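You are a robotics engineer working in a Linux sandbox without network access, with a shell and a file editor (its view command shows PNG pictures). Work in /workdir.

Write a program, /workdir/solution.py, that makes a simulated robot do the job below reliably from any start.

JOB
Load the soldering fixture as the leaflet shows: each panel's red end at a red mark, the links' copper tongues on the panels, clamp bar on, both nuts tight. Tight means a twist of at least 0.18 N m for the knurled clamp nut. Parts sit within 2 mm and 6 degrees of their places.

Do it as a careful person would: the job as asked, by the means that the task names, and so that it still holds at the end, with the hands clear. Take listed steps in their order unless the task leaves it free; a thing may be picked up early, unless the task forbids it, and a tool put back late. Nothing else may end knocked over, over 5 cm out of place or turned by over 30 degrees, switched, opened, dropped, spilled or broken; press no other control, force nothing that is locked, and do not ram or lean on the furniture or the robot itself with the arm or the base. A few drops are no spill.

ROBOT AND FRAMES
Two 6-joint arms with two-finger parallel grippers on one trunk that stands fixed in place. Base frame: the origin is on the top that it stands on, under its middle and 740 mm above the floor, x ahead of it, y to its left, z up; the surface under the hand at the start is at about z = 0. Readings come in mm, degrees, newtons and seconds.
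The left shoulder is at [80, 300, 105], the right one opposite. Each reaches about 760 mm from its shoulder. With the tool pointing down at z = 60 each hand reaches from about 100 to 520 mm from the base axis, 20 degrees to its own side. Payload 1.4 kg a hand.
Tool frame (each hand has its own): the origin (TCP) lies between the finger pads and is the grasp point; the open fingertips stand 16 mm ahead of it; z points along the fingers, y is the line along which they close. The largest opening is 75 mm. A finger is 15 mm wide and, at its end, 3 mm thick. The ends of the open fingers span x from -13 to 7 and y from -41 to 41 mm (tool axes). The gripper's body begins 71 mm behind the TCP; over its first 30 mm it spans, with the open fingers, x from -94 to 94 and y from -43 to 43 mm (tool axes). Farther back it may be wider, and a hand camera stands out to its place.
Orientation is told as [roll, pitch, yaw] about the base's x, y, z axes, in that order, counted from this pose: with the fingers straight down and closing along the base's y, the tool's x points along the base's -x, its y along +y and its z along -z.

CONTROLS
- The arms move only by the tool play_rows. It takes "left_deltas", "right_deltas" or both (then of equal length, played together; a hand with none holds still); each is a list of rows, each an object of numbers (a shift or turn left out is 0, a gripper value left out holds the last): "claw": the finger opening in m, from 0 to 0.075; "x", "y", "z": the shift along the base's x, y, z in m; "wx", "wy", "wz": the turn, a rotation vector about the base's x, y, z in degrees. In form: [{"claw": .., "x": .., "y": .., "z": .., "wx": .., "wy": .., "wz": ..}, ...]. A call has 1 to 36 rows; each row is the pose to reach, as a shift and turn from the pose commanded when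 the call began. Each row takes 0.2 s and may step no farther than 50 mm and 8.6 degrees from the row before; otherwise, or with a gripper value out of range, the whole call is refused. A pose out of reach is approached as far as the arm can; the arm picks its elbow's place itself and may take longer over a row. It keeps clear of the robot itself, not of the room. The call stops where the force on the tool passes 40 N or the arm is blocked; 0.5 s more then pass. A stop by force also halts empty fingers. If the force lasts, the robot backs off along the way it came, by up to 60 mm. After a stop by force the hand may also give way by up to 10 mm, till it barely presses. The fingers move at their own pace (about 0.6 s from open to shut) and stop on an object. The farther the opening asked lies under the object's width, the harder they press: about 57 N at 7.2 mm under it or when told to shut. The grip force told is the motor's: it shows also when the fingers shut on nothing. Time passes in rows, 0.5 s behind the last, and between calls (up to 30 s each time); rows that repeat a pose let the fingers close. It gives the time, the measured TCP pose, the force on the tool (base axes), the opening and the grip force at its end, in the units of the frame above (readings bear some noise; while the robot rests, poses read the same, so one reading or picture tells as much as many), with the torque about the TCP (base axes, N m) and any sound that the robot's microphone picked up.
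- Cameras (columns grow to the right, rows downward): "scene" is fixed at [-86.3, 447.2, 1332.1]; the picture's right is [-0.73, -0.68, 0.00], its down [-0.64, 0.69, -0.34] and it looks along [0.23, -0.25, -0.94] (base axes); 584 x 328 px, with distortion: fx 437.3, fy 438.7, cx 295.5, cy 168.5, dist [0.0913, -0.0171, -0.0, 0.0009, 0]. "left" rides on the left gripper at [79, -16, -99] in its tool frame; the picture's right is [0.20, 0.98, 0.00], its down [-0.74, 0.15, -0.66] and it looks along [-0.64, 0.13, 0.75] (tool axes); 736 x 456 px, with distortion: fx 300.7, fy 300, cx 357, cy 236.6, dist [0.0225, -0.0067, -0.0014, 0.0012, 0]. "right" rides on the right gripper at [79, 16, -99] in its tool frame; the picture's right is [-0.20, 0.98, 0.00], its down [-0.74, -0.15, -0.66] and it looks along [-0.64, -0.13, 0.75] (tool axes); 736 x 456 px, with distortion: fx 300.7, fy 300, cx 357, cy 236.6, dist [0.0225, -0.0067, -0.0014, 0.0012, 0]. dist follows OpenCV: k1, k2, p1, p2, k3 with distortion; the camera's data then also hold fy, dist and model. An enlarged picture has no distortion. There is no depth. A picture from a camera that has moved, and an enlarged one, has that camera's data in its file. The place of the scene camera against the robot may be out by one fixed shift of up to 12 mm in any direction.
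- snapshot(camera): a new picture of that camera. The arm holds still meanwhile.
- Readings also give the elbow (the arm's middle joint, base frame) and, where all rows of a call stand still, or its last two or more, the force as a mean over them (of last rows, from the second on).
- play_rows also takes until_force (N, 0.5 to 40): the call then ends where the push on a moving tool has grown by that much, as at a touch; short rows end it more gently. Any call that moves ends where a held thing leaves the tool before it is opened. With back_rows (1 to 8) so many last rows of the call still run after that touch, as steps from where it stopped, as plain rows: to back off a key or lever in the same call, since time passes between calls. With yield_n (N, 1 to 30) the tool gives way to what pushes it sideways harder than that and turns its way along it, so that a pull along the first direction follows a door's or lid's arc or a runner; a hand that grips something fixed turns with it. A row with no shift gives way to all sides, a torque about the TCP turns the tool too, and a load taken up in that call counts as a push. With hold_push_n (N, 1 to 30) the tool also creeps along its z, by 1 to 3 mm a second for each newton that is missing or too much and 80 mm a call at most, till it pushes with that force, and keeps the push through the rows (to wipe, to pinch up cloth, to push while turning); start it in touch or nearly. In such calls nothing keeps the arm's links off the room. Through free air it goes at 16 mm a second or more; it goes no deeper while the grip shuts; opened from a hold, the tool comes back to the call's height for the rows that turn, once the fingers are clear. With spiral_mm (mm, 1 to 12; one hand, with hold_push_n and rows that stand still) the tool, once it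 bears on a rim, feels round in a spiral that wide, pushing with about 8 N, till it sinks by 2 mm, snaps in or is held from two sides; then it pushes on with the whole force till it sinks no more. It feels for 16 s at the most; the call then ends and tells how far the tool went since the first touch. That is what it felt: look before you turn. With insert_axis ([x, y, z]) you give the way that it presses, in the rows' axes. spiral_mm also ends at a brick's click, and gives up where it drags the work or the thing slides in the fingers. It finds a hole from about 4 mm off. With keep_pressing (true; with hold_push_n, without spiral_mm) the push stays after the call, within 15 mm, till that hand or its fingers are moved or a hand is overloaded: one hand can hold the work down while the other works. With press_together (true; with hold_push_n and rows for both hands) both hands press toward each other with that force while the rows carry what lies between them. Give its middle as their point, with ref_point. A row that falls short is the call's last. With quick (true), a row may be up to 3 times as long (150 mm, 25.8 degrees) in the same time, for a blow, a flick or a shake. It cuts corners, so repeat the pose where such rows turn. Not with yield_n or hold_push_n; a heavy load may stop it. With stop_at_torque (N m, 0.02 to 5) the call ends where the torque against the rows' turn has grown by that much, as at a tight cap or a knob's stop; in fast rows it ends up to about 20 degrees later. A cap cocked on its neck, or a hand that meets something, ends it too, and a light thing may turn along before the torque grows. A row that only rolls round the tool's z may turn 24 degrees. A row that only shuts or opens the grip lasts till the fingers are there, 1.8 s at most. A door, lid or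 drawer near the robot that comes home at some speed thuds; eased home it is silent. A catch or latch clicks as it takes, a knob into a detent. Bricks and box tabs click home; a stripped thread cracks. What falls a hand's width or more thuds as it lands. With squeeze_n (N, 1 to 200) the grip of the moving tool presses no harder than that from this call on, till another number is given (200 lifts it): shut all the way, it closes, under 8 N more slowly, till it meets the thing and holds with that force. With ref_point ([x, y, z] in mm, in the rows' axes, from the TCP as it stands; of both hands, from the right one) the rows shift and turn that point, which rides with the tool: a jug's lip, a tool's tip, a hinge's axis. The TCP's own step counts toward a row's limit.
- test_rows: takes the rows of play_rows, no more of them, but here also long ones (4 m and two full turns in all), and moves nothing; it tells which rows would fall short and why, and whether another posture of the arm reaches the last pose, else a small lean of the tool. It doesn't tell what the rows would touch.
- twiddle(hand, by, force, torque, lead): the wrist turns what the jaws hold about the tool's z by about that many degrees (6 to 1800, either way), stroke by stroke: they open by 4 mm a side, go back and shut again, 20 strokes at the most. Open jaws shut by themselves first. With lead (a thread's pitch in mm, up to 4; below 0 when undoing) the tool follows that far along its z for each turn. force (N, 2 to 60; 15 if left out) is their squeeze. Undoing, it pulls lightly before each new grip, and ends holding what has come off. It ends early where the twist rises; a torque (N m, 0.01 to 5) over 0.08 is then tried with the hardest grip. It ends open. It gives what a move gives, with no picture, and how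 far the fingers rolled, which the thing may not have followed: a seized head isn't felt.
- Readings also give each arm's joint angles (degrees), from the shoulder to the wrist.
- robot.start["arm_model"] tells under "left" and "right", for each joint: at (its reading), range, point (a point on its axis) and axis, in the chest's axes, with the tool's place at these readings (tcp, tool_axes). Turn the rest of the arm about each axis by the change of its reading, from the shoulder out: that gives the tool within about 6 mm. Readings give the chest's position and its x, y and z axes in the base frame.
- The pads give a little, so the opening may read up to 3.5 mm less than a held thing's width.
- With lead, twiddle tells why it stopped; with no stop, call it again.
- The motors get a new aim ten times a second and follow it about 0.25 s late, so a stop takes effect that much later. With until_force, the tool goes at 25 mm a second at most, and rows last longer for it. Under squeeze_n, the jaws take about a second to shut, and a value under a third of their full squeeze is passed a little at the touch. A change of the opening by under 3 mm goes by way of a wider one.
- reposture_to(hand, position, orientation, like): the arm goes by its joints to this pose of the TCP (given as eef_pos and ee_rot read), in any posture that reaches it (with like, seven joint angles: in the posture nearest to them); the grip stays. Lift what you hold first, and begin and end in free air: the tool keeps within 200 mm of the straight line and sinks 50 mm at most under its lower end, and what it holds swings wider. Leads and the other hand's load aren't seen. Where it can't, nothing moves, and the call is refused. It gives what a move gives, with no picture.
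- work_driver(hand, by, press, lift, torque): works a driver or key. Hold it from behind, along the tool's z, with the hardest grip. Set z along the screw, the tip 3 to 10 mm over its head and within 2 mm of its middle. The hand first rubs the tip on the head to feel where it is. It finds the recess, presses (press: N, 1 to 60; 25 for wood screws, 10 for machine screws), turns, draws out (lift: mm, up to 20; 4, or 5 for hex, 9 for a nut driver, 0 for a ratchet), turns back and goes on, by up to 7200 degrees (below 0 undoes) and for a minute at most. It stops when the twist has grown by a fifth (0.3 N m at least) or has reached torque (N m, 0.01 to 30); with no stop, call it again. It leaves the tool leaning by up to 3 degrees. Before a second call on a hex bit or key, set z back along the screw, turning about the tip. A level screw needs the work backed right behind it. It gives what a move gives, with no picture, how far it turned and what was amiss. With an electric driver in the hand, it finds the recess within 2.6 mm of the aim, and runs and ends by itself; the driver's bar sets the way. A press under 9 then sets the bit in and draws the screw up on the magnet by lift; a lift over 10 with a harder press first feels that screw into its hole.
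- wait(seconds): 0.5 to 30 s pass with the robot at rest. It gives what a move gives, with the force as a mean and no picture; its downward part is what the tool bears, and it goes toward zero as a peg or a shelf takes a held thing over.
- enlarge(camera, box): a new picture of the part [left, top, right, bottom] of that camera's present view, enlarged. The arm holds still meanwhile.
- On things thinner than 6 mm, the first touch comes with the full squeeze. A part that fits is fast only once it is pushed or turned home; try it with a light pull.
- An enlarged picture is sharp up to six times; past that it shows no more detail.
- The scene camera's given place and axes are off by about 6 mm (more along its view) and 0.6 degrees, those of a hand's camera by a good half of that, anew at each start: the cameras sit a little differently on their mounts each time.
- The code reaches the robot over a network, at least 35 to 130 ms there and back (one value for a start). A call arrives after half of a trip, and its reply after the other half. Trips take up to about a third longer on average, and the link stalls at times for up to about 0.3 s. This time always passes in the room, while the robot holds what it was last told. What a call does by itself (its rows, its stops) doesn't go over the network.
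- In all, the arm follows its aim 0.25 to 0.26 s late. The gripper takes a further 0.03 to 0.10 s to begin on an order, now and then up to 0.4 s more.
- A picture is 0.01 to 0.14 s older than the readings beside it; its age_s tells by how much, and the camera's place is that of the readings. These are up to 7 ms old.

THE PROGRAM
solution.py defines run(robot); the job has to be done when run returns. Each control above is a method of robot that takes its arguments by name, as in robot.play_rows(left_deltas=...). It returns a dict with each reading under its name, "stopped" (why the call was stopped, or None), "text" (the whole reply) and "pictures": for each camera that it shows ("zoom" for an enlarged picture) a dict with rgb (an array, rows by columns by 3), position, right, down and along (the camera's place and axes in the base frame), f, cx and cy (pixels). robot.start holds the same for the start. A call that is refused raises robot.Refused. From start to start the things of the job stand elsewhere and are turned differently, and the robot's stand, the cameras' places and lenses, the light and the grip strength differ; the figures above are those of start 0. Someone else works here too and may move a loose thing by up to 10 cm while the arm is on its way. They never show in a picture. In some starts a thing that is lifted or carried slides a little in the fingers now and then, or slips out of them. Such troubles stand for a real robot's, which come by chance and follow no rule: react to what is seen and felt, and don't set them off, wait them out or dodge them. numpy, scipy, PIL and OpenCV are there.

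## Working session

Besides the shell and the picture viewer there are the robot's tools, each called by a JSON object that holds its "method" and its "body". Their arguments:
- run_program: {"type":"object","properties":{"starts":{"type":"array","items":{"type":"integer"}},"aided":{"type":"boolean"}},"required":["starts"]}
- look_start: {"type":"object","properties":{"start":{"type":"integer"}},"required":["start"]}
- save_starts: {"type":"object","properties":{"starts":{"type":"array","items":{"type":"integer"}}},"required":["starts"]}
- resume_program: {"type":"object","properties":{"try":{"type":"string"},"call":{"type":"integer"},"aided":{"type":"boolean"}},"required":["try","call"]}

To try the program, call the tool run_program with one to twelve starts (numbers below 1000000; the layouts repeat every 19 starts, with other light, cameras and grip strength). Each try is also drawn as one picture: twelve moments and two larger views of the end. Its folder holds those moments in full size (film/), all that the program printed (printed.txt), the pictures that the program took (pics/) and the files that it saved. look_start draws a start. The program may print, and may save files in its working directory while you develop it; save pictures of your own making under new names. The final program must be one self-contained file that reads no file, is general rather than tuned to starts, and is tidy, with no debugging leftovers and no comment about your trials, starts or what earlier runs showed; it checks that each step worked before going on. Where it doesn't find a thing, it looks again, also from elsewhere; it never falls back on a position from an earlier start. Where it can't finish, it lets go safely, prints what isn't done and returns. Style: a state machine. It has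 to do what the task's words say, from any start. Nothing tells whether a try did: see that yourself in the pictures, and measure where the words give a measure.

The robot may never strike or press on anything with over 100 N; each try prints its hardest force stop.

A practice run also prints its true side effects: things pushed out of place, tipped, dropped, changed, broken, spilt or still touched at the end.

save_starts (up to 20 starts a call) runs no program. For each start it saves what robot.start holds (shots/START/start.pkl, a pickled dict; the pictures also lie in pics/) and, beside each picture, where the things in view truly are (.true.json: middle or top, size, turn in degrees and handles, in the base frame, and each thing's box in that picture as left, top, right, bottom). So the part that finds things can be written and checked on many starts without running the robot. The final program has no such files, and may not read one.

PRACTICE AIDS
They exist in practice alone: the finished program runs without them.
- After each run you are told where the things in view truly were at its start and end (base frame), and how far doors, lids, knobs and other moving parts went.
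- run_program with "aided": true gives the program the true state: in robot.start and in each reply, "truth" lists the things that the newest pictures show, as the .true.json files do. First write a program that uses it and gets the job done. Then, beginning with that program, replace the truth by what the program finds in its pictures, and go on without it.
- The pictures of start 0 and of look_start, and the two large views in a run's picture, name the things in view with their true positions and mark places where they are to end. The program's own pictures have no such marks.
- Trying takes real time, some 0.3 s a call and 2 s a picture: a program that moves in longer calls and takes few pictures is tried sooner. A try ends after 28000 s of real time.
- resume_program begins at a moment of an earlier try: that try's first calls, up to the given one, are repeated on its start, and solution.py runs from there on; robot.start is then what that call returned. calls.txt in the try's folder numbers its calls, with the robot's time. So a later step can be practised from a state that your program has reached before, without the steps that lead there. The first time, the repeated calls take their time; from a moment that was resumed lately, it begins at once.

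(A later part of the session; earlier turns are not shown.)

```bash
                                       for x, z in ((6, 16), (0, 16), (-6, 16), (6, 6), (-14, 6), (-24, -4))])
    room = bench.clearance(points, but=part)
    if len(part.rim):
        room = min(room, np.linalg.norm(points[:, None] - part.rim, axis=2).min() - 2)
    return 3 * max(0.0, 4 - room) ** 1.5


def ways_to_take(bench, arms, part):
    """(arm, grasp, cost) for each way to pick a part up. The first arm is the one at work."""
    for (grasp, cost), arm in itertools.product(grasps(part.kind, part.pose), arms):
        cost += strain(arm, part.pose, grasp) + (0 if arm is arms[0] else 2)
        if cost < IMPOSSIBLE:
            yield arm, grasp, cost + crowding(bench, part, grasp)


def direct_plans(bench, part, place, ways):
    goals = [bench.fixture @ place.pose @ turn(z=twin) for twin in place.kind.twins]
    if place.kind is BARS:
        goals = [place.home(bench.fixture, part.pose)]
    for (arm, grasp, cost), goal in itertools.product(ways, goals):
        cost += strain(arm, goal, grasp) + length((place_of(goal) - arm.linkage.base)[:2]) / 200
        if place.kind is NUTS and cost < IMPOSSIBLE:
            cost += (abs(arm.angles_for(goal @ grasp)[5]) / 30 + length(place_of(goal) - arm.linkage.base) / 100
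                     + min(strain(arm, goal @ turn(z=yaw), grasp) for yaw in (-85, 85)))
        if cost < IMPOSSIBLE:
            yield Plan(arm, part, grasp, goal, True, cost)


def cheapest(plans):
    return min(plans, key=lambda plan: plan.cost, default=None)


def relay_plan(bench, arms, part, place, ways):
    """A move to a free spot of the table from which one of the hands can bring the part home."""
    kind, home = part.kind, bench.fixture @ place.pose
    on_table = list(grasps(kind, np.eye(4)))[::6 if kind is NUTS else 1]
    finishes = [cheapest(direct_plans(bench, part, place, [(arm, *grasp)])) for arm in arms for grasp in on_table]
    finishes = [finish for finish in finishes if finish]
    if kind is NUTS:
        ways = [way for arm in arms for way in sorted((way for way in ways if way[0] is arm), key=lambda way: way[2])[:1]]
    yaws = [yaw_of(place.home(bench.fixture, part.pose))] if kind is BARS else range(0, 360, 30)

    def detour(spot):
        return (length(spot - place_of(part.pose)) + length(spot - place_of(home))) / 100

    best = None
    for spot in sorted(bench.free_spots(min(kind.radius, 36) + 12, but=part), key=detour):
        if best and best.cost < detour(spot) + 4:
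            break
        for goal in (shift(*spot) @ turn(z=yaw) for yaw in yaws):
            first = cheapest(Plan(arm, part, grasp, goal, False, cost + strain(arm, goal, grasp))
                             for arm, grasp, cost in ways)
            if first and first.cost < IMPOSSIBLE and finishes and (kind is not BARS or bench.has_room(part, goal)):
                first.cost += detour(spot) + min(last.cost + strain(last.arm, goal, last.grasp) for last in finishes)
                if first.cost < (best.cost if best else IMPOSSIBLE):
                    best = first
    return best


def choose_plan(bench, arms, place):
    """The next move for a place, sharing the parts out so that few need a second grip."""
    parts, places = bench.loose(place.kind), bench.open_places(place.kind)
    if not parts:
        return None
    ways = [list(ways_to_take(bench, arms, part)) for part in parts]
    table = [[cheapest(direct_plans(bench, part, other, part_ways)) for part, part_ways in zip(parts, ways)]
             for other in places[:len(parts)]]
    costs = np.array([[min(plan.cost, RELAY_COST) if plan else RELAY_COST for plan in row] for row in table])
    chosen = linear_sum_assignment(costs)[1][0]
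    for i in sorted(range(len(parts)), key=lambda i: (not bench.on_fixture(parts[i]), i != chosen, costs[0, i])):
        plan = table[0][i]
        if costs[0, i] >= RELAY_COST:
            plan = relay_plan(bench, arms, parts[i], place, ways[i]) or plan
        if plan:
            return plan
    return None
E
cat > src/i_job.py <<'E'
# ----------------------------------------------------------------------------------------------
# The job, as a state machine. Each state is a method that returns the next state.
# ----------------------------------------------------------------------------------------------

MOST_SETBACKS = 10       # for one place
THREAD_START = 6.0       # how far over its seat a nut sits when it is put on
THREAD_PITCH = 1.0
STROKE_STEP, STROKE_ROWS = 12, 14
TIGHT_READING = 0.33     # N m: the twist asked for, the wrist's own friction and a margin


class State(enum.Enum):
    FIT_CAMERAS = enum.auto()
    FIND_FIXTURE = enum.auto()
    CALIBRATE_ARMS = enum.auto()
    SURVEY = enum.auto()
    CHOOSE = enum.auto()
    SEARCH = enum.auto()
    APPROACH = enum.auto()
    GRASP = enum.auto()
    CARRY = enum.auto()
    SET_DOWN = enum.auto()
    SEAT = enum.auto()
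    TIGHTEN = enum.auto()
    VERIFY = enum.auto()
    INSPECT = enum.auto()
    RECOVER = enum.auto()
    FINISH = enum.auto()
    DONE = enum.auto()


class Job:
    def __init__(self, robot):
        self.bench = Bench()
        readings = dict(robot.start)
        self.arms = [Arm(robot, side, readings, self.bench.calibration) for side in ("left", "right")]
        self.place, self.plan = self.bench.places[0], None
        self.held = None     # the pose of the part in the hand, in the tool's frame
        self.failed_state = None
        self.last_seen = None     # where a part was when it went missing

    def run(self, state=State.FIT_CAMERAS):
        while state is not State.DONE:
            trace("STATE", self, state)
            try:
                state = getattr(self, state.name.lower())()
            except Setback as setback:
                print(f"Setback with the {self.place.name}: {setback}.")
                self.place.setbacks += 1
                if state is not State.RECOVER:
                    self.failed_state = state
                state = State.RECOVER if self.place.setbacks <= MOST_SETBACKS + 2 else State.FINISH

    @property
    def arm(self):
        """The arm at work."""
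        return self.arms[0]

    @property
    def kind(self):
        return self.place.kind

    def use(self, arm):
        """Makes this the arm at work, with the other one out of its way."""
        if arm is not self.arm:
            self.arms.reverse()
        self.arms[1].park()

    def look_from(self, arm, pose):
        self.use(arm)
        arm.travel(pose, ROAMING_HEIGHT, FULL_OPENING)
        return arm.look()

    # Getting to know the robot and the bench.

    def fit_cameras(self):
        for arm in self.arms:
            for swing, roll in ((25, -90), (50, -45), (75, -90), (40, 0), (0, -90)):
                arm.travel(arm.lookout(swing, roll=roll), ROAMING_HEIGHT, FULL_OPENING)
                if arm.fit_mount(arm.look()):
                    break
            trace("mount", arm.side, swing, difference(arm.mount, arm.given_mount))
        return State.FIND_FIXTURE

    def find_fixture(self):
        for radius, swing, arm in itertools.product((240, 310), (-10, -40, 20, -60, 45), self.arms):
            view = self.look_from(arm, arm.lookout(swing, radius))
            fit = find_fixture(view, angle_doubt=4.0)
            trace("find", view, fit)
            if fit:
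                self.bench.calibration.begin(fit.world)
                return State.CALIBRATE_ARMS
        print("The fixture was not found.")
        return State.FINISH

    def calibrate_arms(self):
        points = apply(self.bench.fixture, list(itertools.product((-55, 0, 55), range(-170, 171, 34), [PLATE_TOP])))
        for arm in list(self.arms):
            sightings = 0
            for pose in itertools.islice(lookouts(arm, points), 7):
                view = self.look_from(arm, pose)
                fit = find_fixture(view, 2.0 if sightings else 4.0, near=self.bench.fixture)
                trace("calibrate", view, fit)
                if fit:
                    self.bench.calibration.add(arm, inverse(arm.mount @ fit.pose))
                    view.pose = arm.pose @ arm.mount
                    self.bench.scan(view)
                    sightings += 1
                if sightings == 3:
                    break
        return State.SURVEY

    def look_for(self, kinds, middle, reach, looks):
        for arm, pose in itertools.islice(search_round(self.arms, self.arm, middle, reach), looks):
            if not any(self.bench.lacks(kind) for kind in kinds):
                break
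            self.bench.scan(self.look_from(arm, pose))

    def survey(self):
        self.look_for(KINDS, place_of(self.bench.fixture), reach=450, looks=12)
        return State.CHOOSE

    # Fetching a part.

    def choose(self):
        self.place = next((place for place in self.bench.places if not place.filled), self.place)
        if self.place.filled or self.place.setbacks > MOST_SETBACKS:
            return State.FINISH
        if self.bench.lacks(self.kind):
            return State.SEARCH
        self.plan = choose_plan(self.bench, self.arms, self.place)
        trace("plan", self.place.name, self.plan)
        if not self.plan:
            self.bench.parts = [part for part in self.bench.parts if part.kind is not self.kind]
            self.place.setbacks += 2
            raise Setback(f"no {self.kind.name} is within reach")
        return State.APPROACH

    def search(self):
        middle, reach = (place_of(self.bench.fixture), 450) if self.last_seen is None else (self.last_seen, 110)
        self.look_for([self.kind], middle, reach, looks=14)
        self.last_seen = None
        if self.bench.lacks(self.kind):
            print(f"A {self.kind.name} was not found.")
            self.place.setbacks += 4
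        return State.CHOOSE

    def approach(self):
        self.use(self.plan.arm)
        part, before = self.plan.part, place_of(self.plan.part.pose)
        part.merit = 0.0
        view = self.look_from(self.arm, at_height(part.pose @ self.plan.grasp, ROAMING_HEIGHT))
        if part not in self.bench.scan(view) or length(place_of(part.pose) - before) > 25:
            raise Setback("the part is not where it was")
        self.plan = plan_for(self.bench, self.arms, part, self.place, takers=[self.arm])
        trace("approach", place_of(part.pose) - before, self.plan)
        if not self.plan:
            raise Setback("the part lies otherwise than it seemed to")
        return State.GRASP

    def grasp(self):
        arm, kind, part, grasp = self.arm, self.kind, self.plan.part, self.plan.grasp
        arm.travel(part.pose @ grasp @ shift(z=kind.tip_height - kind.height - 7), ROAMING_HEIGHT, kind.opening)
        view = arm.look(place_of(part.pose))
        fit = locate(view, kind.shape, [part.pose], (4, 4, 3, 1.5, 1.5, 3), span=7.5)
        trace("pregrasp", view, fit, part.pose)
        if not good(fit, 0.6):
            raise Setback("the part is no longer under the hand")
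        part.pose = fit.world
        goal = part.pose @ grasp
        if length(apply(inverse(goal), place_of(arm.pose))[:2]) > 3:
            arm.settle(goal @ shift(z=kind.tip_height - kind.height - 5), 2.0)
        arm.settle(goal, 1.2)
        if lies_flat(kind, part.pose):
            arm.move(shift(z=-3) @ goal)
        trace("at grasp", difference(goal, arm.pose), arm.force)
        arm.set_opening(0, squeeze_n=kind.squeeze)
        trace("closed", arm.opening, difference(goal, arm.pose), arm.force, arm.readings[arm.side + "_finger_force"])
        self.held = inverse(grasp)
        if not self.holding():
            raise Setback("the fingers did not close on the part")
        return State.CARRY

    def holding(self):
        return self.held is not None and -4.5 < self.arm.opening - self.kind.width < 2

    def carry(self):
        top = max(CARRY_HEIGHT, self.bench.assembly.corners[:, 2].max() + 9)
        goal = shift(z=self.kind.entry + 8 if self.plan.direct else 12) @ self.plan.goal
        self.arm.travel(goal @ inverse(self.held), top + inverse(self.held)[2, 3])
        return State.SEAT if self.plan.direct else State.SET_DOWN

    def see_held(self, view, others=()):
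        """Finds how the part sits in the fingers; gives its pose in the base frame."""
        if not self.holding():
            raise Setback("the part has left the fingers")
        tool, shape = self.arm.pose, self.kind.shape
        doubt = (4, 4, 3, 0.7 if self.kind is BARS else 2.5, 3, 2)
        fit = locate(view, shape, [tool @ self.held], doubt, others, span=5)
        if not good(fit, 0.85):
            pivots = [tool @ shift(z=10) @ turn(y=angle) @ shift(z=drop - 10) @ self.held
                      for angle in (-24, -12, 0, 12, 24) for drop in (0, 5)]
            fits = [fit, locate(view, shape, pivots, 2 * np.array(doubt), others, span=12.5, finalists=5)]
            fit = max(filter(None, fits), key=lambda fit: fit.merit, default=None)
        trace("held", view, fit, tool @ self.held)
        if not good(fit, 0.6, 18):
            raise Setback("the part is not seen in the fingers")
        self.held = inverse(tool) @ fit.world
        return fit.world

    def let_go(self):
        """Opens the fingers a little and lifts them clear of the part."""
        self.arm.set_opening(min(max(self.arm.opening, self.kind.width) + 10, FULL_OPENING))
        self.held = None
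        self.arm.move(shift(z=self.kind.height - self.kind.tip_height + 12) @ self.arm.pose, pace=12)

    def set_down(self):
        arm, part = self.arm, self.plan.part
        if self.failed_state is not State.SET_DOWN:
            self.see_held(arm.look(place_of(arm.pose @ self.held)))
        goal = self.plan.goal @ inverse(self.held)
        goal = shift(z=max(0.0, -apply(goal, (0, 0, FINGER_TIP))[2])) @ goal
        arm.move(shift(z=3) @ goal, pace=6)
        arm.touch_down(goal)
        trace("set down", difference(goal, arm.pose), arm.force)
        self.let_go()
        part.pose, part.merit, part.rim, self.failed_state = self.plan.goal, 0.0, (), None
        self.place.setbacks += 0.5
        return State.CHOOSE

    # Putting a part in its place.

    def near_stud(self):
        """The top of the stud that is nearer to the resting arm."""
        return min(apply(self.bench.fixture, [(0, y, STUD_TOP) for y in (-STUD_Y, STUD_Y)]),
                   key=lambda stud: length(stud - self.arms[1].linkage.base))

    def see_bar_end(self, bar):
        """The hand that holds the bar sees neither hole, so the other one corrects its pose on the fixture."""
        helper, bench = self.arms[1], self.bench
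        view = helper.look(0.8 * self.near_stud() + 0.2 * place_of(bench.fixture), zoom=2.2)
        hand = finger_shape(BARS.width), self.arm.pose
        fixture = bench.sight_fixture(helper, view, [hand, (BAR, bench.fixture @ bar)], learn=False)
        fit = locate(view, BAR, [fixture @ bar], (10, 0.4, 0.8, 0.5, 0.5, 0.15), [hand, (bench.assembly, fixture)],
                     span=20)
        trace("bar end", view, fit, fixture @ bar, fit and fit.spread)
        if not good(fit, 0.6) or fit.spread[0] > 1.5:
            raise Setback("the bar's end is not seen")
        return inverse(fixture) @ fit.world

    def gauge(self):
        """Looks at the held part and the fixture together; gives the poses of both."""
        arm, bench = self.arm, self.bench
        view = arm.look(place_of(arm.pose @ self.held))
        fixture = bench.sight_fixture(arm, view, [(self.kind.shape, arm.pose @ self.held)])
        part = self.see_held(view, [(bench.assembly, fixture)])
        if self.kind is BARS:
            part = fixture @ self.see_bar_end(inverse(fixture) @ part)
            self.held = inverse(arm.pose) @ part
        return fixture, part

    def seat(self):
        """Lines the part up just over its guides, then lowers it; if it catches, lifts it and starts over."""
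        arm, helper, kind = *self.arms, self.kind
        if kind is BARS:
            points = self.near_stud() + box(-40, 40, -50, 50, -30, 0)
            poses = list(lookouts(helper, points, avoid=arm))[:3]
            helper.travel(poses[int(self.place.setbacks) % len(poses)], ROAMING_HEIGHT, FULL_OPENING)
        bottom = THREAD_START if kind is NUTS else 0.0
        pushes, last_height = 0, math.inf
        for attempt in range(18):
            fixture, part = self.gauge()
            error = self.place.error(fixture, part)
            height, off = error[2], length(error[:2]) + kind.span * math.radians(abs(error[5]))
            trace("seat", error, off, pushes, arm.force)
            stuck = pushes > 1 and height > last_height - 0.4
            if pushes and height - bottom < (1.3 if stuck else 0.7) and self.place.holds(fixture, shift(z=-height) @ part):
                return State.TIGHTEN if kind is NUTS else State.VERIFY
            if pushes:
                pushes = 0 if stuck or off > 2.2 else pushes + 1
            elif off < kind.tolerance + 0.05 * attempt and height < kind.entry + 4.5:
                pushes = 1
            target = bottom - 0.5 - pushes if pushes else kind.entry + 2.5
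            if arm.move(shift(z=target) @ self.place.home(fixture, part) @ inverse(self.held), pace=4):
                raise Setback("the hand was stopped over the fixture")
            last_height = height
        raise Setback("the part does not go into its place")

    def nut_height(self, expected):
        """Looks at the nut on its stud; gives the pose of its seat and how far over it the nut is."""
        bench = self.bench
        nut = self.place.pose @ shift(z=expected)
        view = self.arm.look(place_of(bench.fixture @ nut))
        fixture = bench.sight_fixture(self.arm, view, [(NUT, bench.fixture @ nut)])
        fit = locate(view, NUT, [fixture @ nut], (0.2, 0.2, 4, 0.5, 0.5, 1), [(bench.assembly, fixture)])
        trace("nut", view, fit, fixture @ self.place.pose)
        if not good(fit, 0.6, 18) or length(self.place.error(fixture, fit.world)[:2]) > 1:
            raise Setback("the nut is not on its stud")
        return shift(*place_of(fixture @ self.place.pose)), self.place.error(fixture, fit.world)[2]

    def tighten(self):
        """Turns the nut down stroke by stroke, until it bears on the bar and the wrist feels it tight."""
        arm, height, squeeze = self.arm, THREAD_START, 40

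        def turn_nut(axis, step, rows):
            start = inverse(axis) @ arm.pose
            poses = [axis @ turn(z=-angle) @ shift(z=-THREAD_PITCH * angle / 360) @ start
                     for angle in step * np.arange(1, rows + 1)]
            arm.follow(list(itertools.takewhile(arm.can_reach, poses)))
            trace("turned", difference(inverse(axis) @ arm.pose @ TOOL_DOWN, np.eye(4)), arm.force, arm.twist, arm.opening)
            return arm.twist > TIGHT_READING

        if self.held is not None:
            turn_nut(shift(*place_of(arm.pose @ self.held)), 8, 12)
            arm.set_opening(NUTS.opening)
            self.held = None
        for stroke in range(40):
            if stroke < 2 or stroke % 4 == 0:
                seat, height = self.nut_height(height)
                squeeze += 8 if height < 0.1 and stroke > 12 else 0
            arm.swivel(seat, stroke_start(arm, seat @ shift(z=height)), NUTS.opening)
            arm.set_opening(0, squeeze_n=squeeze)
            if abs(arm.opening - NUTS.width) > 4:
                raise Setback("the fingers missed the nut")
            tight = turn_nut(seat, STROKE_STEP, STROKE_ROWS) and turn_nut(seat, 2, 6)
            arm.set_opening(NUTS.opening)
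            height = max(height - THREAD_PITCH * STROKE_STEP * STROKE_ROWS / 360, 0.0)
            if tight:
                return State.VERIFY
        raise Setback("the nut does not get tight")

    def verify(self):
        arm, bench, place = self.arm, self.bench, self.place
        self.let_go()
        view = arm.look(place_of(bench.fixture @ place.pose))
        fixture = bench.sight_fixture(arm, view, [(self.kind.shape, bench.fixture @ place.pose)])
        doubt = (0.3, 0.3, 3, 0.7, 0.7, 1) if self.kind in (BARS, NUTS) else (1.5, 1.5, 3, 3, 3, 3)
        fit = locate(view, self.kind.shape, [fixture @ place.pose], doubt, [(bench.assembly, fixture)])
        trace("verify", view, fit, fixture @ place.pose)
        if not good(fit, 0.65, 18) or not place.holds(fixture, fit.world):
            raise Setback("the part did not stay in its place")
        place.filled, place.play = True, inverse(fixture @ place.pose) @ fit.world
        bench.forget(self.plan.part)
        bench.update_assembly()
        return State.CHOOSE if bench.open_places(self.kind) or self.kind is BARS else State.INSPECT

    def inspect(self):
        """After each sort of part: is everything that was put in still there?"""
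        bench = self.bench
        unchecked = [place for place in bench.places if place.filled]
        for attempt in range(6):
            points = apply(bench.fixture, np.vstack([apply(place.pose, box(-25, 25, -15, 15, 0, 10))
                                                     for place in unchecked]))
            arm = min(self.arms, key=lambda arm: length(points.mean(axis=0) - arm.linkage.base))
            view = self.look_from(arm, list(lookouts(arm, points))[max(attempt - 1, 0)])
            fixture = bench.sight_fixture(arm, view)
            unchecked = [place for place in unchecked if not bench.shows_filled(view, fixture, place)]
            trace("unchecked", [place.name for place in unchecked])
            if not unchecked:
                return State.CHOOSE
        for place in unchecked:
            print(f"The {place.name} is no longer in its place.")
            place.filled, place.setbacks = False, place.setbacks + 3
            self.last_seen = place_of(bench.fixture @ place.pose)
        bench.update_assembly()
        return State.CHOOSE

    # When a step has not worked, and the end.

    def recover(self):
        arm, bench = self.arm, self.bench
        if self.failed_state in (State.FIT_CAMERAS, State.FIND_FIXTURE, State.CALIBRATE_ARMS):
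            return self.failed_state
        if self.plan and self.failed_state in (State.APPROACH, State.GRASP):
            arm.failed_poses.append(self.plan.part.pose @ self.plan.grasp)
        if self.holding():
            arm.failed_poses.append(self.plan.goal @ self.plan.grasp)
            part = self.plan.part
            origin, part.pose = part.pose, arm.pose @ self.held
            self.plan = (relay_plan(bench, self.arms, part, self.place, [(arm, inverse(self.held), 0.0)])
                         or dataclasses.replace(self.plan, goal=origin, direct=False))
            part.pose = origin
            self.use(arm)
            return State.CARRY
        self.let_go()
        if self.plan:
            bench.forget(self.plan.part)
            self.last_seen, self.plan = place_of(at_height(arm.pose, 0)), None
        bench.scan(self.look_from(arm, at_height(arm.pose, ROAMING_HEIGHT)))
        return State.CHOOSE

    def finish(self):
        with contextlib.suppress(Setback):
            if self.holding():
                self.arm.touch_down(at_height(self.arm.pose, FINGER_TIP))
            self.let_go()
        for arm in self.arms:
            with contextlib.suppress(Setback):
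                arm.park()
        missing = [place.name for place in self.bench.places if not place.filled]
        print("Not done: " + ", ".join(missing) + "." if missing else "The fixture is loaded and both nuts are tight.")
        return State.DONE


def run(robot):
    Job(robot).run()
E
python3 - <<'P'
s=open('src/a_geom.py').read()
s=s.replace("import dataclasses","import contextlib\nimport dataclasses");open('src/a_geom.py','w').write(s)

s=open('src/e_kin.py').read()
s=s.replace('''    def begin(self, fixture, yaw_doubt):
        self.prior[:3] = self.values[:3] = *fixture[:2, 3], yaw_of(fixture)
        self.doubt[2] = yaw_doubt
''','''    def begin(self, fixture):
        self.prior[:3] = self.values[:3] = *fixture[:2, 3], yaw_of(fixture)
''').replace("(15, 15, 1.5) + 2","(30, 30, 6) + 2")
open('src/e_kin.py','w').write(s)

s=open('src/f_arm.py').read()
s=s.replace('''        self.lens = View(''','''        self.failed_poses = []
        self.lens = View(''')
s=s.replace('''    def angles_for''','''    @property
    def twist(self):
        """The torque against a clockwise turn about the vertical, in N m."""
        return self.readings[f"{self.side}_wrist_torque"][2]

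    def angles_for''')
s=s.replace('''    def extent(self''','''    def can_reach(self, pose):
        return self.margin(pose) > 2 and self.room(pose) > 0

    def extent(self''')
i=s.index("    def follow");j=s.index("    def travel")
s=s[:i]+'''    def follow(self, poses, opening=None):
        """Goes through true poses, one a row."""
        steps = [difference(self.linkage.pose(self.angles_for(pose)), self.read_pose) for pose in poses]
        if steps:
            self.play(steps, opening, quick=True)

    def swivel(self, axis, goal, opening):
        """Goes to a pose by turning round a vertical axis, with the open fingers about a thing on it."""
        for _ in range(4):
            rolls = [self.linkage.angles(pose)[[0, 5]].sum() for pose in (self.pose, goal)]
            angle = rolls[1] - rolls[0]
            if abs(angle) < 6:
                break
            sizes = np.r_[0.5, np.ones(math.ceil(abs(angle) / 18)), 0.5, 0.2]
            turns = np.cumsum(sizes) / sizes.sum() * angle
            self.follow([axis @ turn(z=done - angle) @ inverse(axis) @ goal for done in turns if abs(done) < 178], opening)
        self.settle(goal, 2.5)

    def touch_down(self, goal):
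        """Lowers the hand, a little past the goal if need be, until something bears it."""
        while self.pose[2, 3] > goal[2, 3] - 6:
            height = self.pose[2, 3]
            stopped = self.move(at_height(goal, height - 4), pace=2)
            if stopped or self.pose[2, 3] > height - 1.5:
                return

'''+s[j:]
s=s.replace("def settle(self, goal, tolerance=0.6, tries=5):","def settle(self, goal, tolerance):").replace("for _ in range(tries):","for _ in range(3):")
open('src/f_arm.py','w').write(s)

s=open('src/d_find.py').read()
i=s.index("    if near is None:");j=s.index("def panel_guesses")
s=s[:i]+'''    if near is not None:
        guesses = [near] + [guess for guess in guesses if length(difference(guess, near)) < 55]
    fit = locate(view, FIXTURE, guesses, (15, 15, 12, angle_doubt, angle_doubt, 4), span=10, finalists=6)
    if good(fit, 0.8, 200) and (near is not None or view.inside(view.pixels(apply(fit.world, MARKS)), 10).all()):
        return fit
    return None


'''+s[j:]
s=s.replace("            yield [pose @ shift(z=2)]","            slants = [np.eye(4)] + [turn(*25 * np.array([math.cos(a), math.sin(a)])) for a in np.arange(6) * np.pi / 3]\n            yield [shift(*pose[:2, 3], 13) @ slant @ shift(z=-10) for slant in slants]")
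s=s.replace("    twins: tuple ","    tolerance: float     # how well it has to be lined up before it is lowered\n    twins: tuple ")
i=s.index("PANELS = Kind")
s=s[:i]+'''PANELS = Kind("panel", PANEL, panel_guesses, tilt_doubt=3, width=36, opening=50, tip_height=-2.5,
              squeeze=25, entry=GUIDE_TOP - PAD_TOP, span=25, tolerance=1.3, twins=(0,))
LINKS = Kind("link", LINK, link_guesses, tilt_doubt=3, width=12, opening=28, tip_height=11,
             squeeze=40, entry=PIN_TOP - PLATE_TOP, span=18, tolerance=0.9, twins=(0,))
BARS = Kind("clamp bar", BAR, bar_guesses, tilt_doubt=1, width=20, opening=36, tip_height=3,
            squeeze=200, entry=STUD_TOP - COLLAR_TOP, span=STUD_Y, tolerance=1.1, twins=(0, 180))
NUTS = Kind("nut", NUT, nut_guesses, tilt_doubt=10, width=27.5, opening=43, tip_height=5,
            squeeze=30, entry=8, span=0, tolerance=0.7, twins=tuple(range(0, 360, 15)))
KINDS = PANELS, LINKS, BARS, NUTS
'''
open('src/d_find.py','w').write(s)

s=open('src/g_bench.py').read()
s=s.replace('''    def scan(self, view):''','''    def shows_filled(self, view, fixture, place):
        """Whether a view from some way off shows a part in this place."""
        rest = self.shape_with([other for other in self.places if other.filled and other is not place])
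        fit = locate(view, place.kind.shape, [fixture @ place.pose], (0.7, 0.7, 0.7, 1, 1, 1), [(rest, fixture)])
        trace("  inspect " + place.name, view, fit, fixture @ place.pose)
        return good(fit, 0.75, 20) and place.holds(fixture, fit.world, slack=0.4)

    def scan(self, view):''')
s=s.replace('''    def free_spots(self''','''    def on_fixture(self, part):
        return bool(np.all(np.abs(apply(inverse(self.fixture), place_of(part.pose))[:2]) < (75, 190)))

    def has_room(self, part, pose):
        """Whether a long part could lie so, on bare mat from end to end."""
        points = apply(pose, [(x, 0, 5) for x in np.linspace(-part.kind.radius, part.kind.radius, 25)])
        cells = np.clip(np.round((points - TABLE_CELLS[0, 0])[:, :2] / GRID), 0, np.array(self.bare.shape) - 1)
        return self.bare[tuple(cells.astype(int).T)].all() and self.clearance(points, part) > 20

    def free_spots(self''')
open('src/g_bench.py','w').write(s)

s=open('src/h_plan.py').read()
s=s.replace('''def grasps(kind, pose):''','''def lies_flat(kind, pose):
    """Whether this is a panel with no room under its edges, so that the fingertips have to touch the table."""
    return kind is PANELS and pose[2, 3] < 8


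def grasps(kind, pose):''').replace('''    flat_on_table = kind is PANELS and pose[2, 3] < 8
''','').replace("flat_on_table","lies_flat(kind, pose)")
i=s.index("def choose_plan")
s=s[:i]+'''def plan_for(bench, arms, part, place, takers):
    """The move that brings a part to a place, or else nearer to it, in one of the takers' hands."""
    ways = list(ways_to_take(bench, takers, part))
    plan = cheapest(direct_plans(bench, part, place, ways))
    if plan and plan.cost < RELAY_COST + min(cost for _, _, cost in ways):
        return plan
    return relay_plan(bench, arms, part, place, ways) or plan


def choose_plan(bench, arms, place):
    """The next move for a place, sharing the parts out so that few need a second grip."""
    parts, costs = bench.loose(place.kind), []
    for part in parts:
        ways = list(ways_to_take(bench, arms, part))
        costs.append([min([plan.cost for plan in direct_plans(bench, part, other, ways)] + [RELAY_COST])
                      for other in bench.open_places(place.kind)])
    chosen = linear_sum_assignment(np.transpose(costs))[1][0]
    order = sorted(range(len(parts)), key=lambda i: (not bench.on_fixture(parts[i]), i != chosen, costs[i][0]))
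    return next(filter(None, (plan_for(bench, arms, parts[i], place, arms) for i in order)), None)
'''
s=s.replace("RELAY_COST = 40.0","RELAY_COST = 30.0")
open('src/h_plan.py','w').write(s)
P
sed -i 's/begin(FX\[s\],1)/begin(FX[s])/' t_plan.py; python3 t_plan.py; echo "CFG={}" > cfg.py; ./build.sh cfg.py rec.py
```

```text
0 58 L1 L2 L2 L1 L2 L2 R4 R11 R4 L2 r10L3 R6  1.0
1 -185 L2 R/10 l7R3 L4 R/10 R37 R3 R/14 R3 R3 R7 R5  0.7
2 -170 L2 R7 l/17R3 R3 - R4 R3 R3 R3 R3 R7 R5  1.2
3 -215 L8 R/10 R3 L/9 R3 R/11 R3 R7 - R3 R7 R5  0.6
4 11 L1 L2 L7 L2 L2 R/11 R4 R4 R3 R4 r11L4 R6  1.3
5 -99 L2 L4 l7R3 L2 L/9 R4 R/23 R3 R3 R3 R9 R5  0.7
6 198 L1 L1 L2 L1 L1 L/28 r10r8L1 L1 L/8 L27 L9 R8  1.3
7 -94 L2 L6 R/10 L2 L/12 R4 R/12 R3 R3 R3 R10 R5  0.6
8 -188 L3 R/10 R3 L8 R3 R/11 R3 R3 R3 R3 R7 R5  0.6
9 -86 L2 L7 l6R3 L2 L/9 R4 R8 R4 R3 R4 R17 R5  0.7
10 -196 L5 R/10 R8 L/12 R3 R4 R3 R3 R3 R3 R7 R5  0.5
11 -199 L2 R/10 l9R5 L6 R/13 R/10 R3 R3 R3 R3 R7 R5  0.7
12 -90 L2 L7 l7R3 L2 L/9 R4 R4 R3 R3 R3 R13 R5  0.8
13 26 L1 L2 L6 L1 L2 R/11 R5 R4 R3 R4 r11L4 R6  1.5
14 -183 L2 R/10 l7R3 L4 R/10 R4 R3 R3 R3 R3 R7 R5  0.7
15 19 L1 L2 L6 L2 L2 R/11 R4 R4 R3 L3 r11L4 R6  1.4
16 -187 L4 R/10 l7R3 L7 R/10 R4 R3 R3 R3 R3 R7 R6  0.9
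17 -214 L7 R/10 l7R3 L/10 R/16 R4 R3 R3 R3 R3 R7 R6  0.7
18 1 L1 L2 L7 L2 L2 R/11 R4 R4 R3 L/9 r10L4 R6  1.3
1705 solution.py
```

```bash
cd /workdir && ls && cat build.sh && wc -l src/* && cat src/a_geom.py src/h_plan.py
```

```text
__pycache__
build.sh
cfg.py
dev.py
lib0.py
mont.py
pics
rec.py
runs
shots
show.py
solution.py
src
start0
t_bias.py
t_c.py
t_conv.py
t_find.py
t_fing.py
t_fix.py
t_fixall.py
t_k2.py
t_kin.py
t_p2.py
t_parts.py
t_plan.py
t_rect.py
t_refit.py
t_refit2.py
t_refit3.py
t_refit4.py
t_step.py
t_steps.py
view
x_survey.py
#!/bin/bash
# build.sh [extra files...] : joins the sources (and any test files) into solution.py; without extras the trace lines go
cd /workdir
python3 - "$@" <<'P'
import glob,sys,re
t='\n\n\n'.join(open(f).read().strip('\n') for f in sorted(glob.glob('src/*.py'))+sys.argv[1:])+'\n'
if not sys.argv[1:]: t=re.sub(r'(?m)^ *trace\(.*\n','',t)
open('solution.py','w').write(t)
P
python3 -m py_compile solution.py && wc -l solution.py
   86 src/a_geom.py
  281 src/b_shape.py
   57 src/c_things.py
  147 src/d_find.py
  104 src/e_kin.py
  183 src/f_arm.py
  168 src/g_bench.py
  172 src/h_plan.py
  406 src/i_job.py
 1604 total
import contextlib
import dataclasses
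import enum
import functools
import itertools
import math

import cv2
import numpy as np
from scipy.optimize import linear_sum_assignment
from scipy.spatial import ConvexHull
from scipy.spatial.transform import Rotation

# ----------------------------------------------------------------------------------------------
# Geometry. Poses are 4 x 4 matrices in mm; angles are in degrees.
# ----------------------------------------------------------------------------------------------

UP = np.array([0.0, 0.0, 1.0])
TOOL_DOWN = np.diag([-1.0, 1.0, -1.0, 1.0])


def shift(x=0.0, y=0.0, z=0.0):
    pose = np.eye(4)
    pose[:3, 3] = x, y, z
    return pose


def turn(x=0.0, y=0.0, z=0.0):
    pose = np.eye(4)
    pose[:3, :3] = cv2.Rodrigues(np.radians(np.array([x, y, z], float)))[0]
    return pose


def inverse(pose):
    result = np.eye(4)
    result[:3, :3] = pose[:3, :3].T
    result[:3, 3] = -pose[:3, :3].T @ pose[:3, 3]
    return result


def apply(pose, points):
    return np.asarray(points, float) @ pose[:3, :3].T + pose[:3, 3]


def place_of(pose):
    return pose[:3, 3].copy()


def at_height(pose, height):
    return shift(z=height - pose[2, 3]) @ pose


def rotation_vector(matrix):
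    return Rotation.from_matrix(matrix[:3, :3]).as_rotvec(degrees=True)


def difference(goal, pose):
    """The shift and the turn, in the parent's axes, that take pose to goal."""
    return np.r_[goal[:3, 3] - pose[:3, 3], rotation_vector(goal[:3, :3] @ pose[:3, :3].T)]


def moved(pose, step):
    """The pose after a shift and a turn about its own origin, both in the parent's axes."""
    result = turn(*step[3:]) @ pose
    result[:3, 3] = pose[:3, 3] + step[:3]
    return result


def yaw_of(pose):
    return math.degrees(math.atan2(pose[1, 0] - pose[0, 1], pose[0, 0] + pose[1, 1]))


def tilt_of(pose):
    return math.degrees(math.acos(np.clip(pose[2, 2], -1, 1)))


def wrapped(angle):
    return (angle + 180.0) % 360.0 - 180.0


def length(vector):
    return float(np.linalg.norm(vector))


def unit(vectors):
    return vectors / np.maximum(np.linalg.norm(vectors, axis=-1, keepdims=True), 1e-12)
# ----------------------------------------------------------------------------------------------
# Planning: where to look from, which hand takes which part how, and where it puts it down.
# ----------------------------------------------------------------------------------------------

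CARRY_HEIGHT = STUD_TOP + 11       # of a carried part's underside
ROAMING_HEIGHT = 80.0              # of an empty hand's TCP
STEEPEST_LEAN = 22.0               # of a hand that takes a part which lies aslant
RELAY_COST = 30.0
IMPOSSIBLE = 1e4


@dataclasses.dataclass(eq=False)
class Plan:
    arm: Arm
    part: Part
    grasp: np.ndarray    # the tool's pose in the part's frame
    goal: np.ndarray     # the part's pose at the end, in the base frame
    direct: bool         # whether the goal is the part's place, rather than a spot on the table
    cost: float


def in_sight(arm, pose, points):
    """How large these points' surroundings would show in the hand's camera; 0 where hidden."""
    seen = apply(inverse(pose @ arm.mount), points)
    hidden = np.isfinite(finger_shape(FULL_OPENING).cast(inverse(arm.mount), seen)[0])
    return (arm.lens.inside(arm.lens.project(seen), 35) & ~hidden) * 300 / np.linalg.norm(seen, axis=1)


def lookout_settings(arm):
    settings = itertools.product(range(-75, 91, 15), (200, 260, 320), range(-90, 91, 45))
    return [np.array(setting) for setting in settings
            if arm.margin(arm.lookout(*setting)) > 6 and arm.room(arm.lookout(*setting)) > 30]


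def lookouts(arm, points, avoid=None):
    """Poses with a good view of the points, the best first, each unlike the ones before it.

    avoid: the other arm, if it is not parked.
    """
    def apart(pose):
        return np.linalg.norm(arm.extent(pose)[:, None] - avoid.extent(avoid.pose), axis=2).min() > 170

    settings = [setting for setting in lookout_settings(arm) if avoid is None or apart(arm.lookout(*setting))]
    settings.sort(key=lambda setting: -in_sight(arm, arm.lookout(*setting), points).sum())
    while settings:
        best = settings[0]
        yield arm.lookout(*best)
        settings = [setting for setting in settings if length((setting - best) / (30, 100, 70)) > 1]


def search_round(arms, arm, middle, reach):
    """(arm, pose) after (arm, pose) that together cover the table, beginning round a point of it."""
    cells = TABLE_CELLS[6:46:3, ::3].reshape(-1, 3)
    interest = 1 / (1 + (np.linalg.norm(cells - middle, axis=1) / reach) ** 4)
    options = [(other, other.lookout(*setting)) for other in arms for setting in lookout_settings(other)]
    cover = np.array([np.clip(3 * in_sight(*option, cells) - 2, 0, 0.85) for option in options])
    while True:
        best = np.argmax(cover @ interest * [1.0 if other is arm else 0.6 for other, _ in options])
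        yield options[best]
        arm, interest, cover[best] = options[best][0], interest * (1 - cover[best]), 0


def strain(arm, part_pose, grasp):
    """How awkward it is to hold a part so and to lift it: 0 if easy, IMPOSSIBLE if it can't be done."""
    tool = part_pose @ grasp
    lifted = shift(z=max(CARRY_HEIGHT - part_pose[2, 3], ROAMING_HEIGHT - tool[2, 3])) @ tool
    margin, room = min(arm.margin(tool) - 2, arm.margin(lifted)), arm.room(tool)
    if margin < 1 or room < 0:
        return IMPOSSIBLE
    failures = sum(length(difference(tool, pose)) < 12 for pose in arm.failed_poses)
    return max(0.0, 8 - margin) + max(0.0, 30 - room) / 6 + 15 * failures


def lies_flat(kind, pose):
    """Whether this is a panel with no room under its edges, so that the fingertips have to touch the table."""
    return kind is PANELS and pose[2, 3] < 8


def grasps(kind, pose):
    """The ways to hold a part that lies so, as (grasp, cost). A leaning hand reaches farther."""
    tip = 0.0 if lies_flat(kind, pose) else kind.tip_height
    yaws = range(0, 360, 15) if kind is NUTS else (0, 180)
    leans = (0,) if kind is NUTS or lies_flat(kind, pose) else (0, -14, 14, 28) if kind is LINKS else (0, -14, 14)
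    righted = turn(*unit(np.cross(UP, pose[2, :3])) * max(0.0, tilt_of(pose) - STEEPEST_LEAN))
    for yaw, lean in itertools.product(yaws, leans):
        grasp = (shift(z=tip + abs(lean) / 12) @ righted @ turn(z=yaw) @ turn(y=lean)
                 @ shift(x=-1.5, z=FINGER_TIP) @ TOOL_DOWN)
        yield grasp, abs(lean) / 2 + 40 * max(0.0, abs((pose @ grasp)[2, 1]) - 0.05)


def crowding(bench, part, grasp):
    """The cost of what stands where the open fingers come down."""
    half = part.kind.opening / 2
    points = apply(part.pose @ grasp, [(x, side * (half + y), z) for side in (-1, 1) for y in (-3, 4)
                                       for x, z in ((6, 16), (0, 16), (-6, 16), (6, 6), (-14, 6), (-24, -4))])
    room = bench.clearance(points, but=part)
    if len(part.rim):
        room = min(room, np.linalg.norm(points[:, None] - part.rim, axis=2).min() - 2)
    return 3 * max(0.0, 4 - room) ** 1.5


def ways_to_take(bench, arms, part):
    """(arm, grasp, cost) for each way to pick a part up. The first arm is the one at work."""
    for (grasp, cost), arm in itertools.product(grasps(part.kind, part.pose), arms):
        cost += strain(arm, part.pose, grasp) + (0 if arm is arms[0] else 2)
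        if cost < IMPOSSIBLE:
            yield arm, grasp, cost + crowding(bench, part, grasp)


def direct_plans(bench, part, place, ways):
    goals = [bench.fixture @ place.pose @ turn(z=twin) for twin in place.kind.twins]
    if place.kind is BARS:
        goals = [place.home(bench.fixture, part.pose)]
    for (arm, grasp, cost), goal in itertools.product(ways, goals):
        cost += strain(arm, goal, grasp) + length((place_of(goal) - arm.linkage.base)[:2]) / 200
        if place.kind is NUTS and cost < IMPOSSIBLE:
            cost += (abs(arm.angles_for(goal @ grasp)[5]) / 30 + length(place_of(goal) - arm.linkage.base) / 100
                     + min(strain(arm, goal @ turn(z=yaw), grasp) for yaw in (-85, 85)))
        if cost < IMPOSSIBLE:
            yield Plan(arm, part, grasp, goal, True, cost)


def cheapest(plans):
    return min(plans, key=lambda plan: plan.cost, default=None)


def relay_plan(bench, arms, part, place, ways):
    """A move to a free spot of the table from which one of the hands can bring the part home."""
    kind, home = part.kind, bench.fixture @ place.pose
    on_table = list(grasps(kind, np.eye(4)))[::6 if kind is NUTS else 1]
    finishes = [cheapest(direct_plans(bench, part, place, [(arm, *grasp)])) for arm in arms for grasp in on_table]
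    finishes = [finish for finish in finishes if finish]
    if kind is NUTS:
        ways = [way for arm in arms for way in sorted((way for way in ways if way[0] is arm), key=lambda way: way[2])[:1]]
    yaws = [yaw_of(place.home(bench.fixture, part.pose))] if kind is BARS else range(0, 360, 30)

    def detour(spot):
        return (length(spot - place_of(part.pose)) + length(spot - place_of(home))) / 100

    best = None
    for spot in sorted(bench.free_spots(min(kind.radius, 36) + 12, but=part), key=detour):
        if best and best.cost < detour(spot) + 4:
            break
        for goal in (shift(*spot) @ turn(z=yaw) for yaw in yaws):
            first = cheapest(Plan(arm, part, grasp, goal, False, cost + strain(arm, goal, grasp))
                             for arm, grasp, cost in ways)
            if first and first.cost < IMPOSSIBLE and finishes and (kind is not BARS or bench.has_room(part, goal)):
                first.cost += detour(spot) + min(last.cost + strain(last.arm, goal, last.grasp) for last in finishes)
                if first.cost < (best.cost if best else IMPOSSIBLE):
                    best = first
    return best


def plan_for(bench, arms, part, place, takers):
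    """The move that brings a part to a place, or else nearer to it, in one of the takers' hands."""
    ways = list(ways_to_take(bench, takers, part))
    plan = cheapest(direct_plans(bench, part, place, ways))
    if plan and plan.cost < RELAY_COST + min(cost for _, _, cost in ways):
        return plan
    return relay_plan(bench, arms, part, place, ways) or plan


def choose_plan(bench, arms, place):
    """The next move for a place, sharing the parts out so that few need a second grip."""
    parts, costs = bench.loose(place.kind), []
    for part in parts:
        ways = list(ways_to_take(bench, arms, part))
        costs.append([min([plan.cost for plan in direct_plans(bench, part, other, ways)] + [RELAY_COST])
                      for other in bench.open_places(place.kind)])
    chosen = linear_sum_assignment(np.transpose(costs))[1][0]
    order = sorted(range(len(parts)), key=lambda i: (not bench.on_fixture(parts[i]), i != chosen, costs[i][0]))
    return next(filter(None, (plan_for(bench, arms, parts[i], place, arms) for i in order)), None)
```

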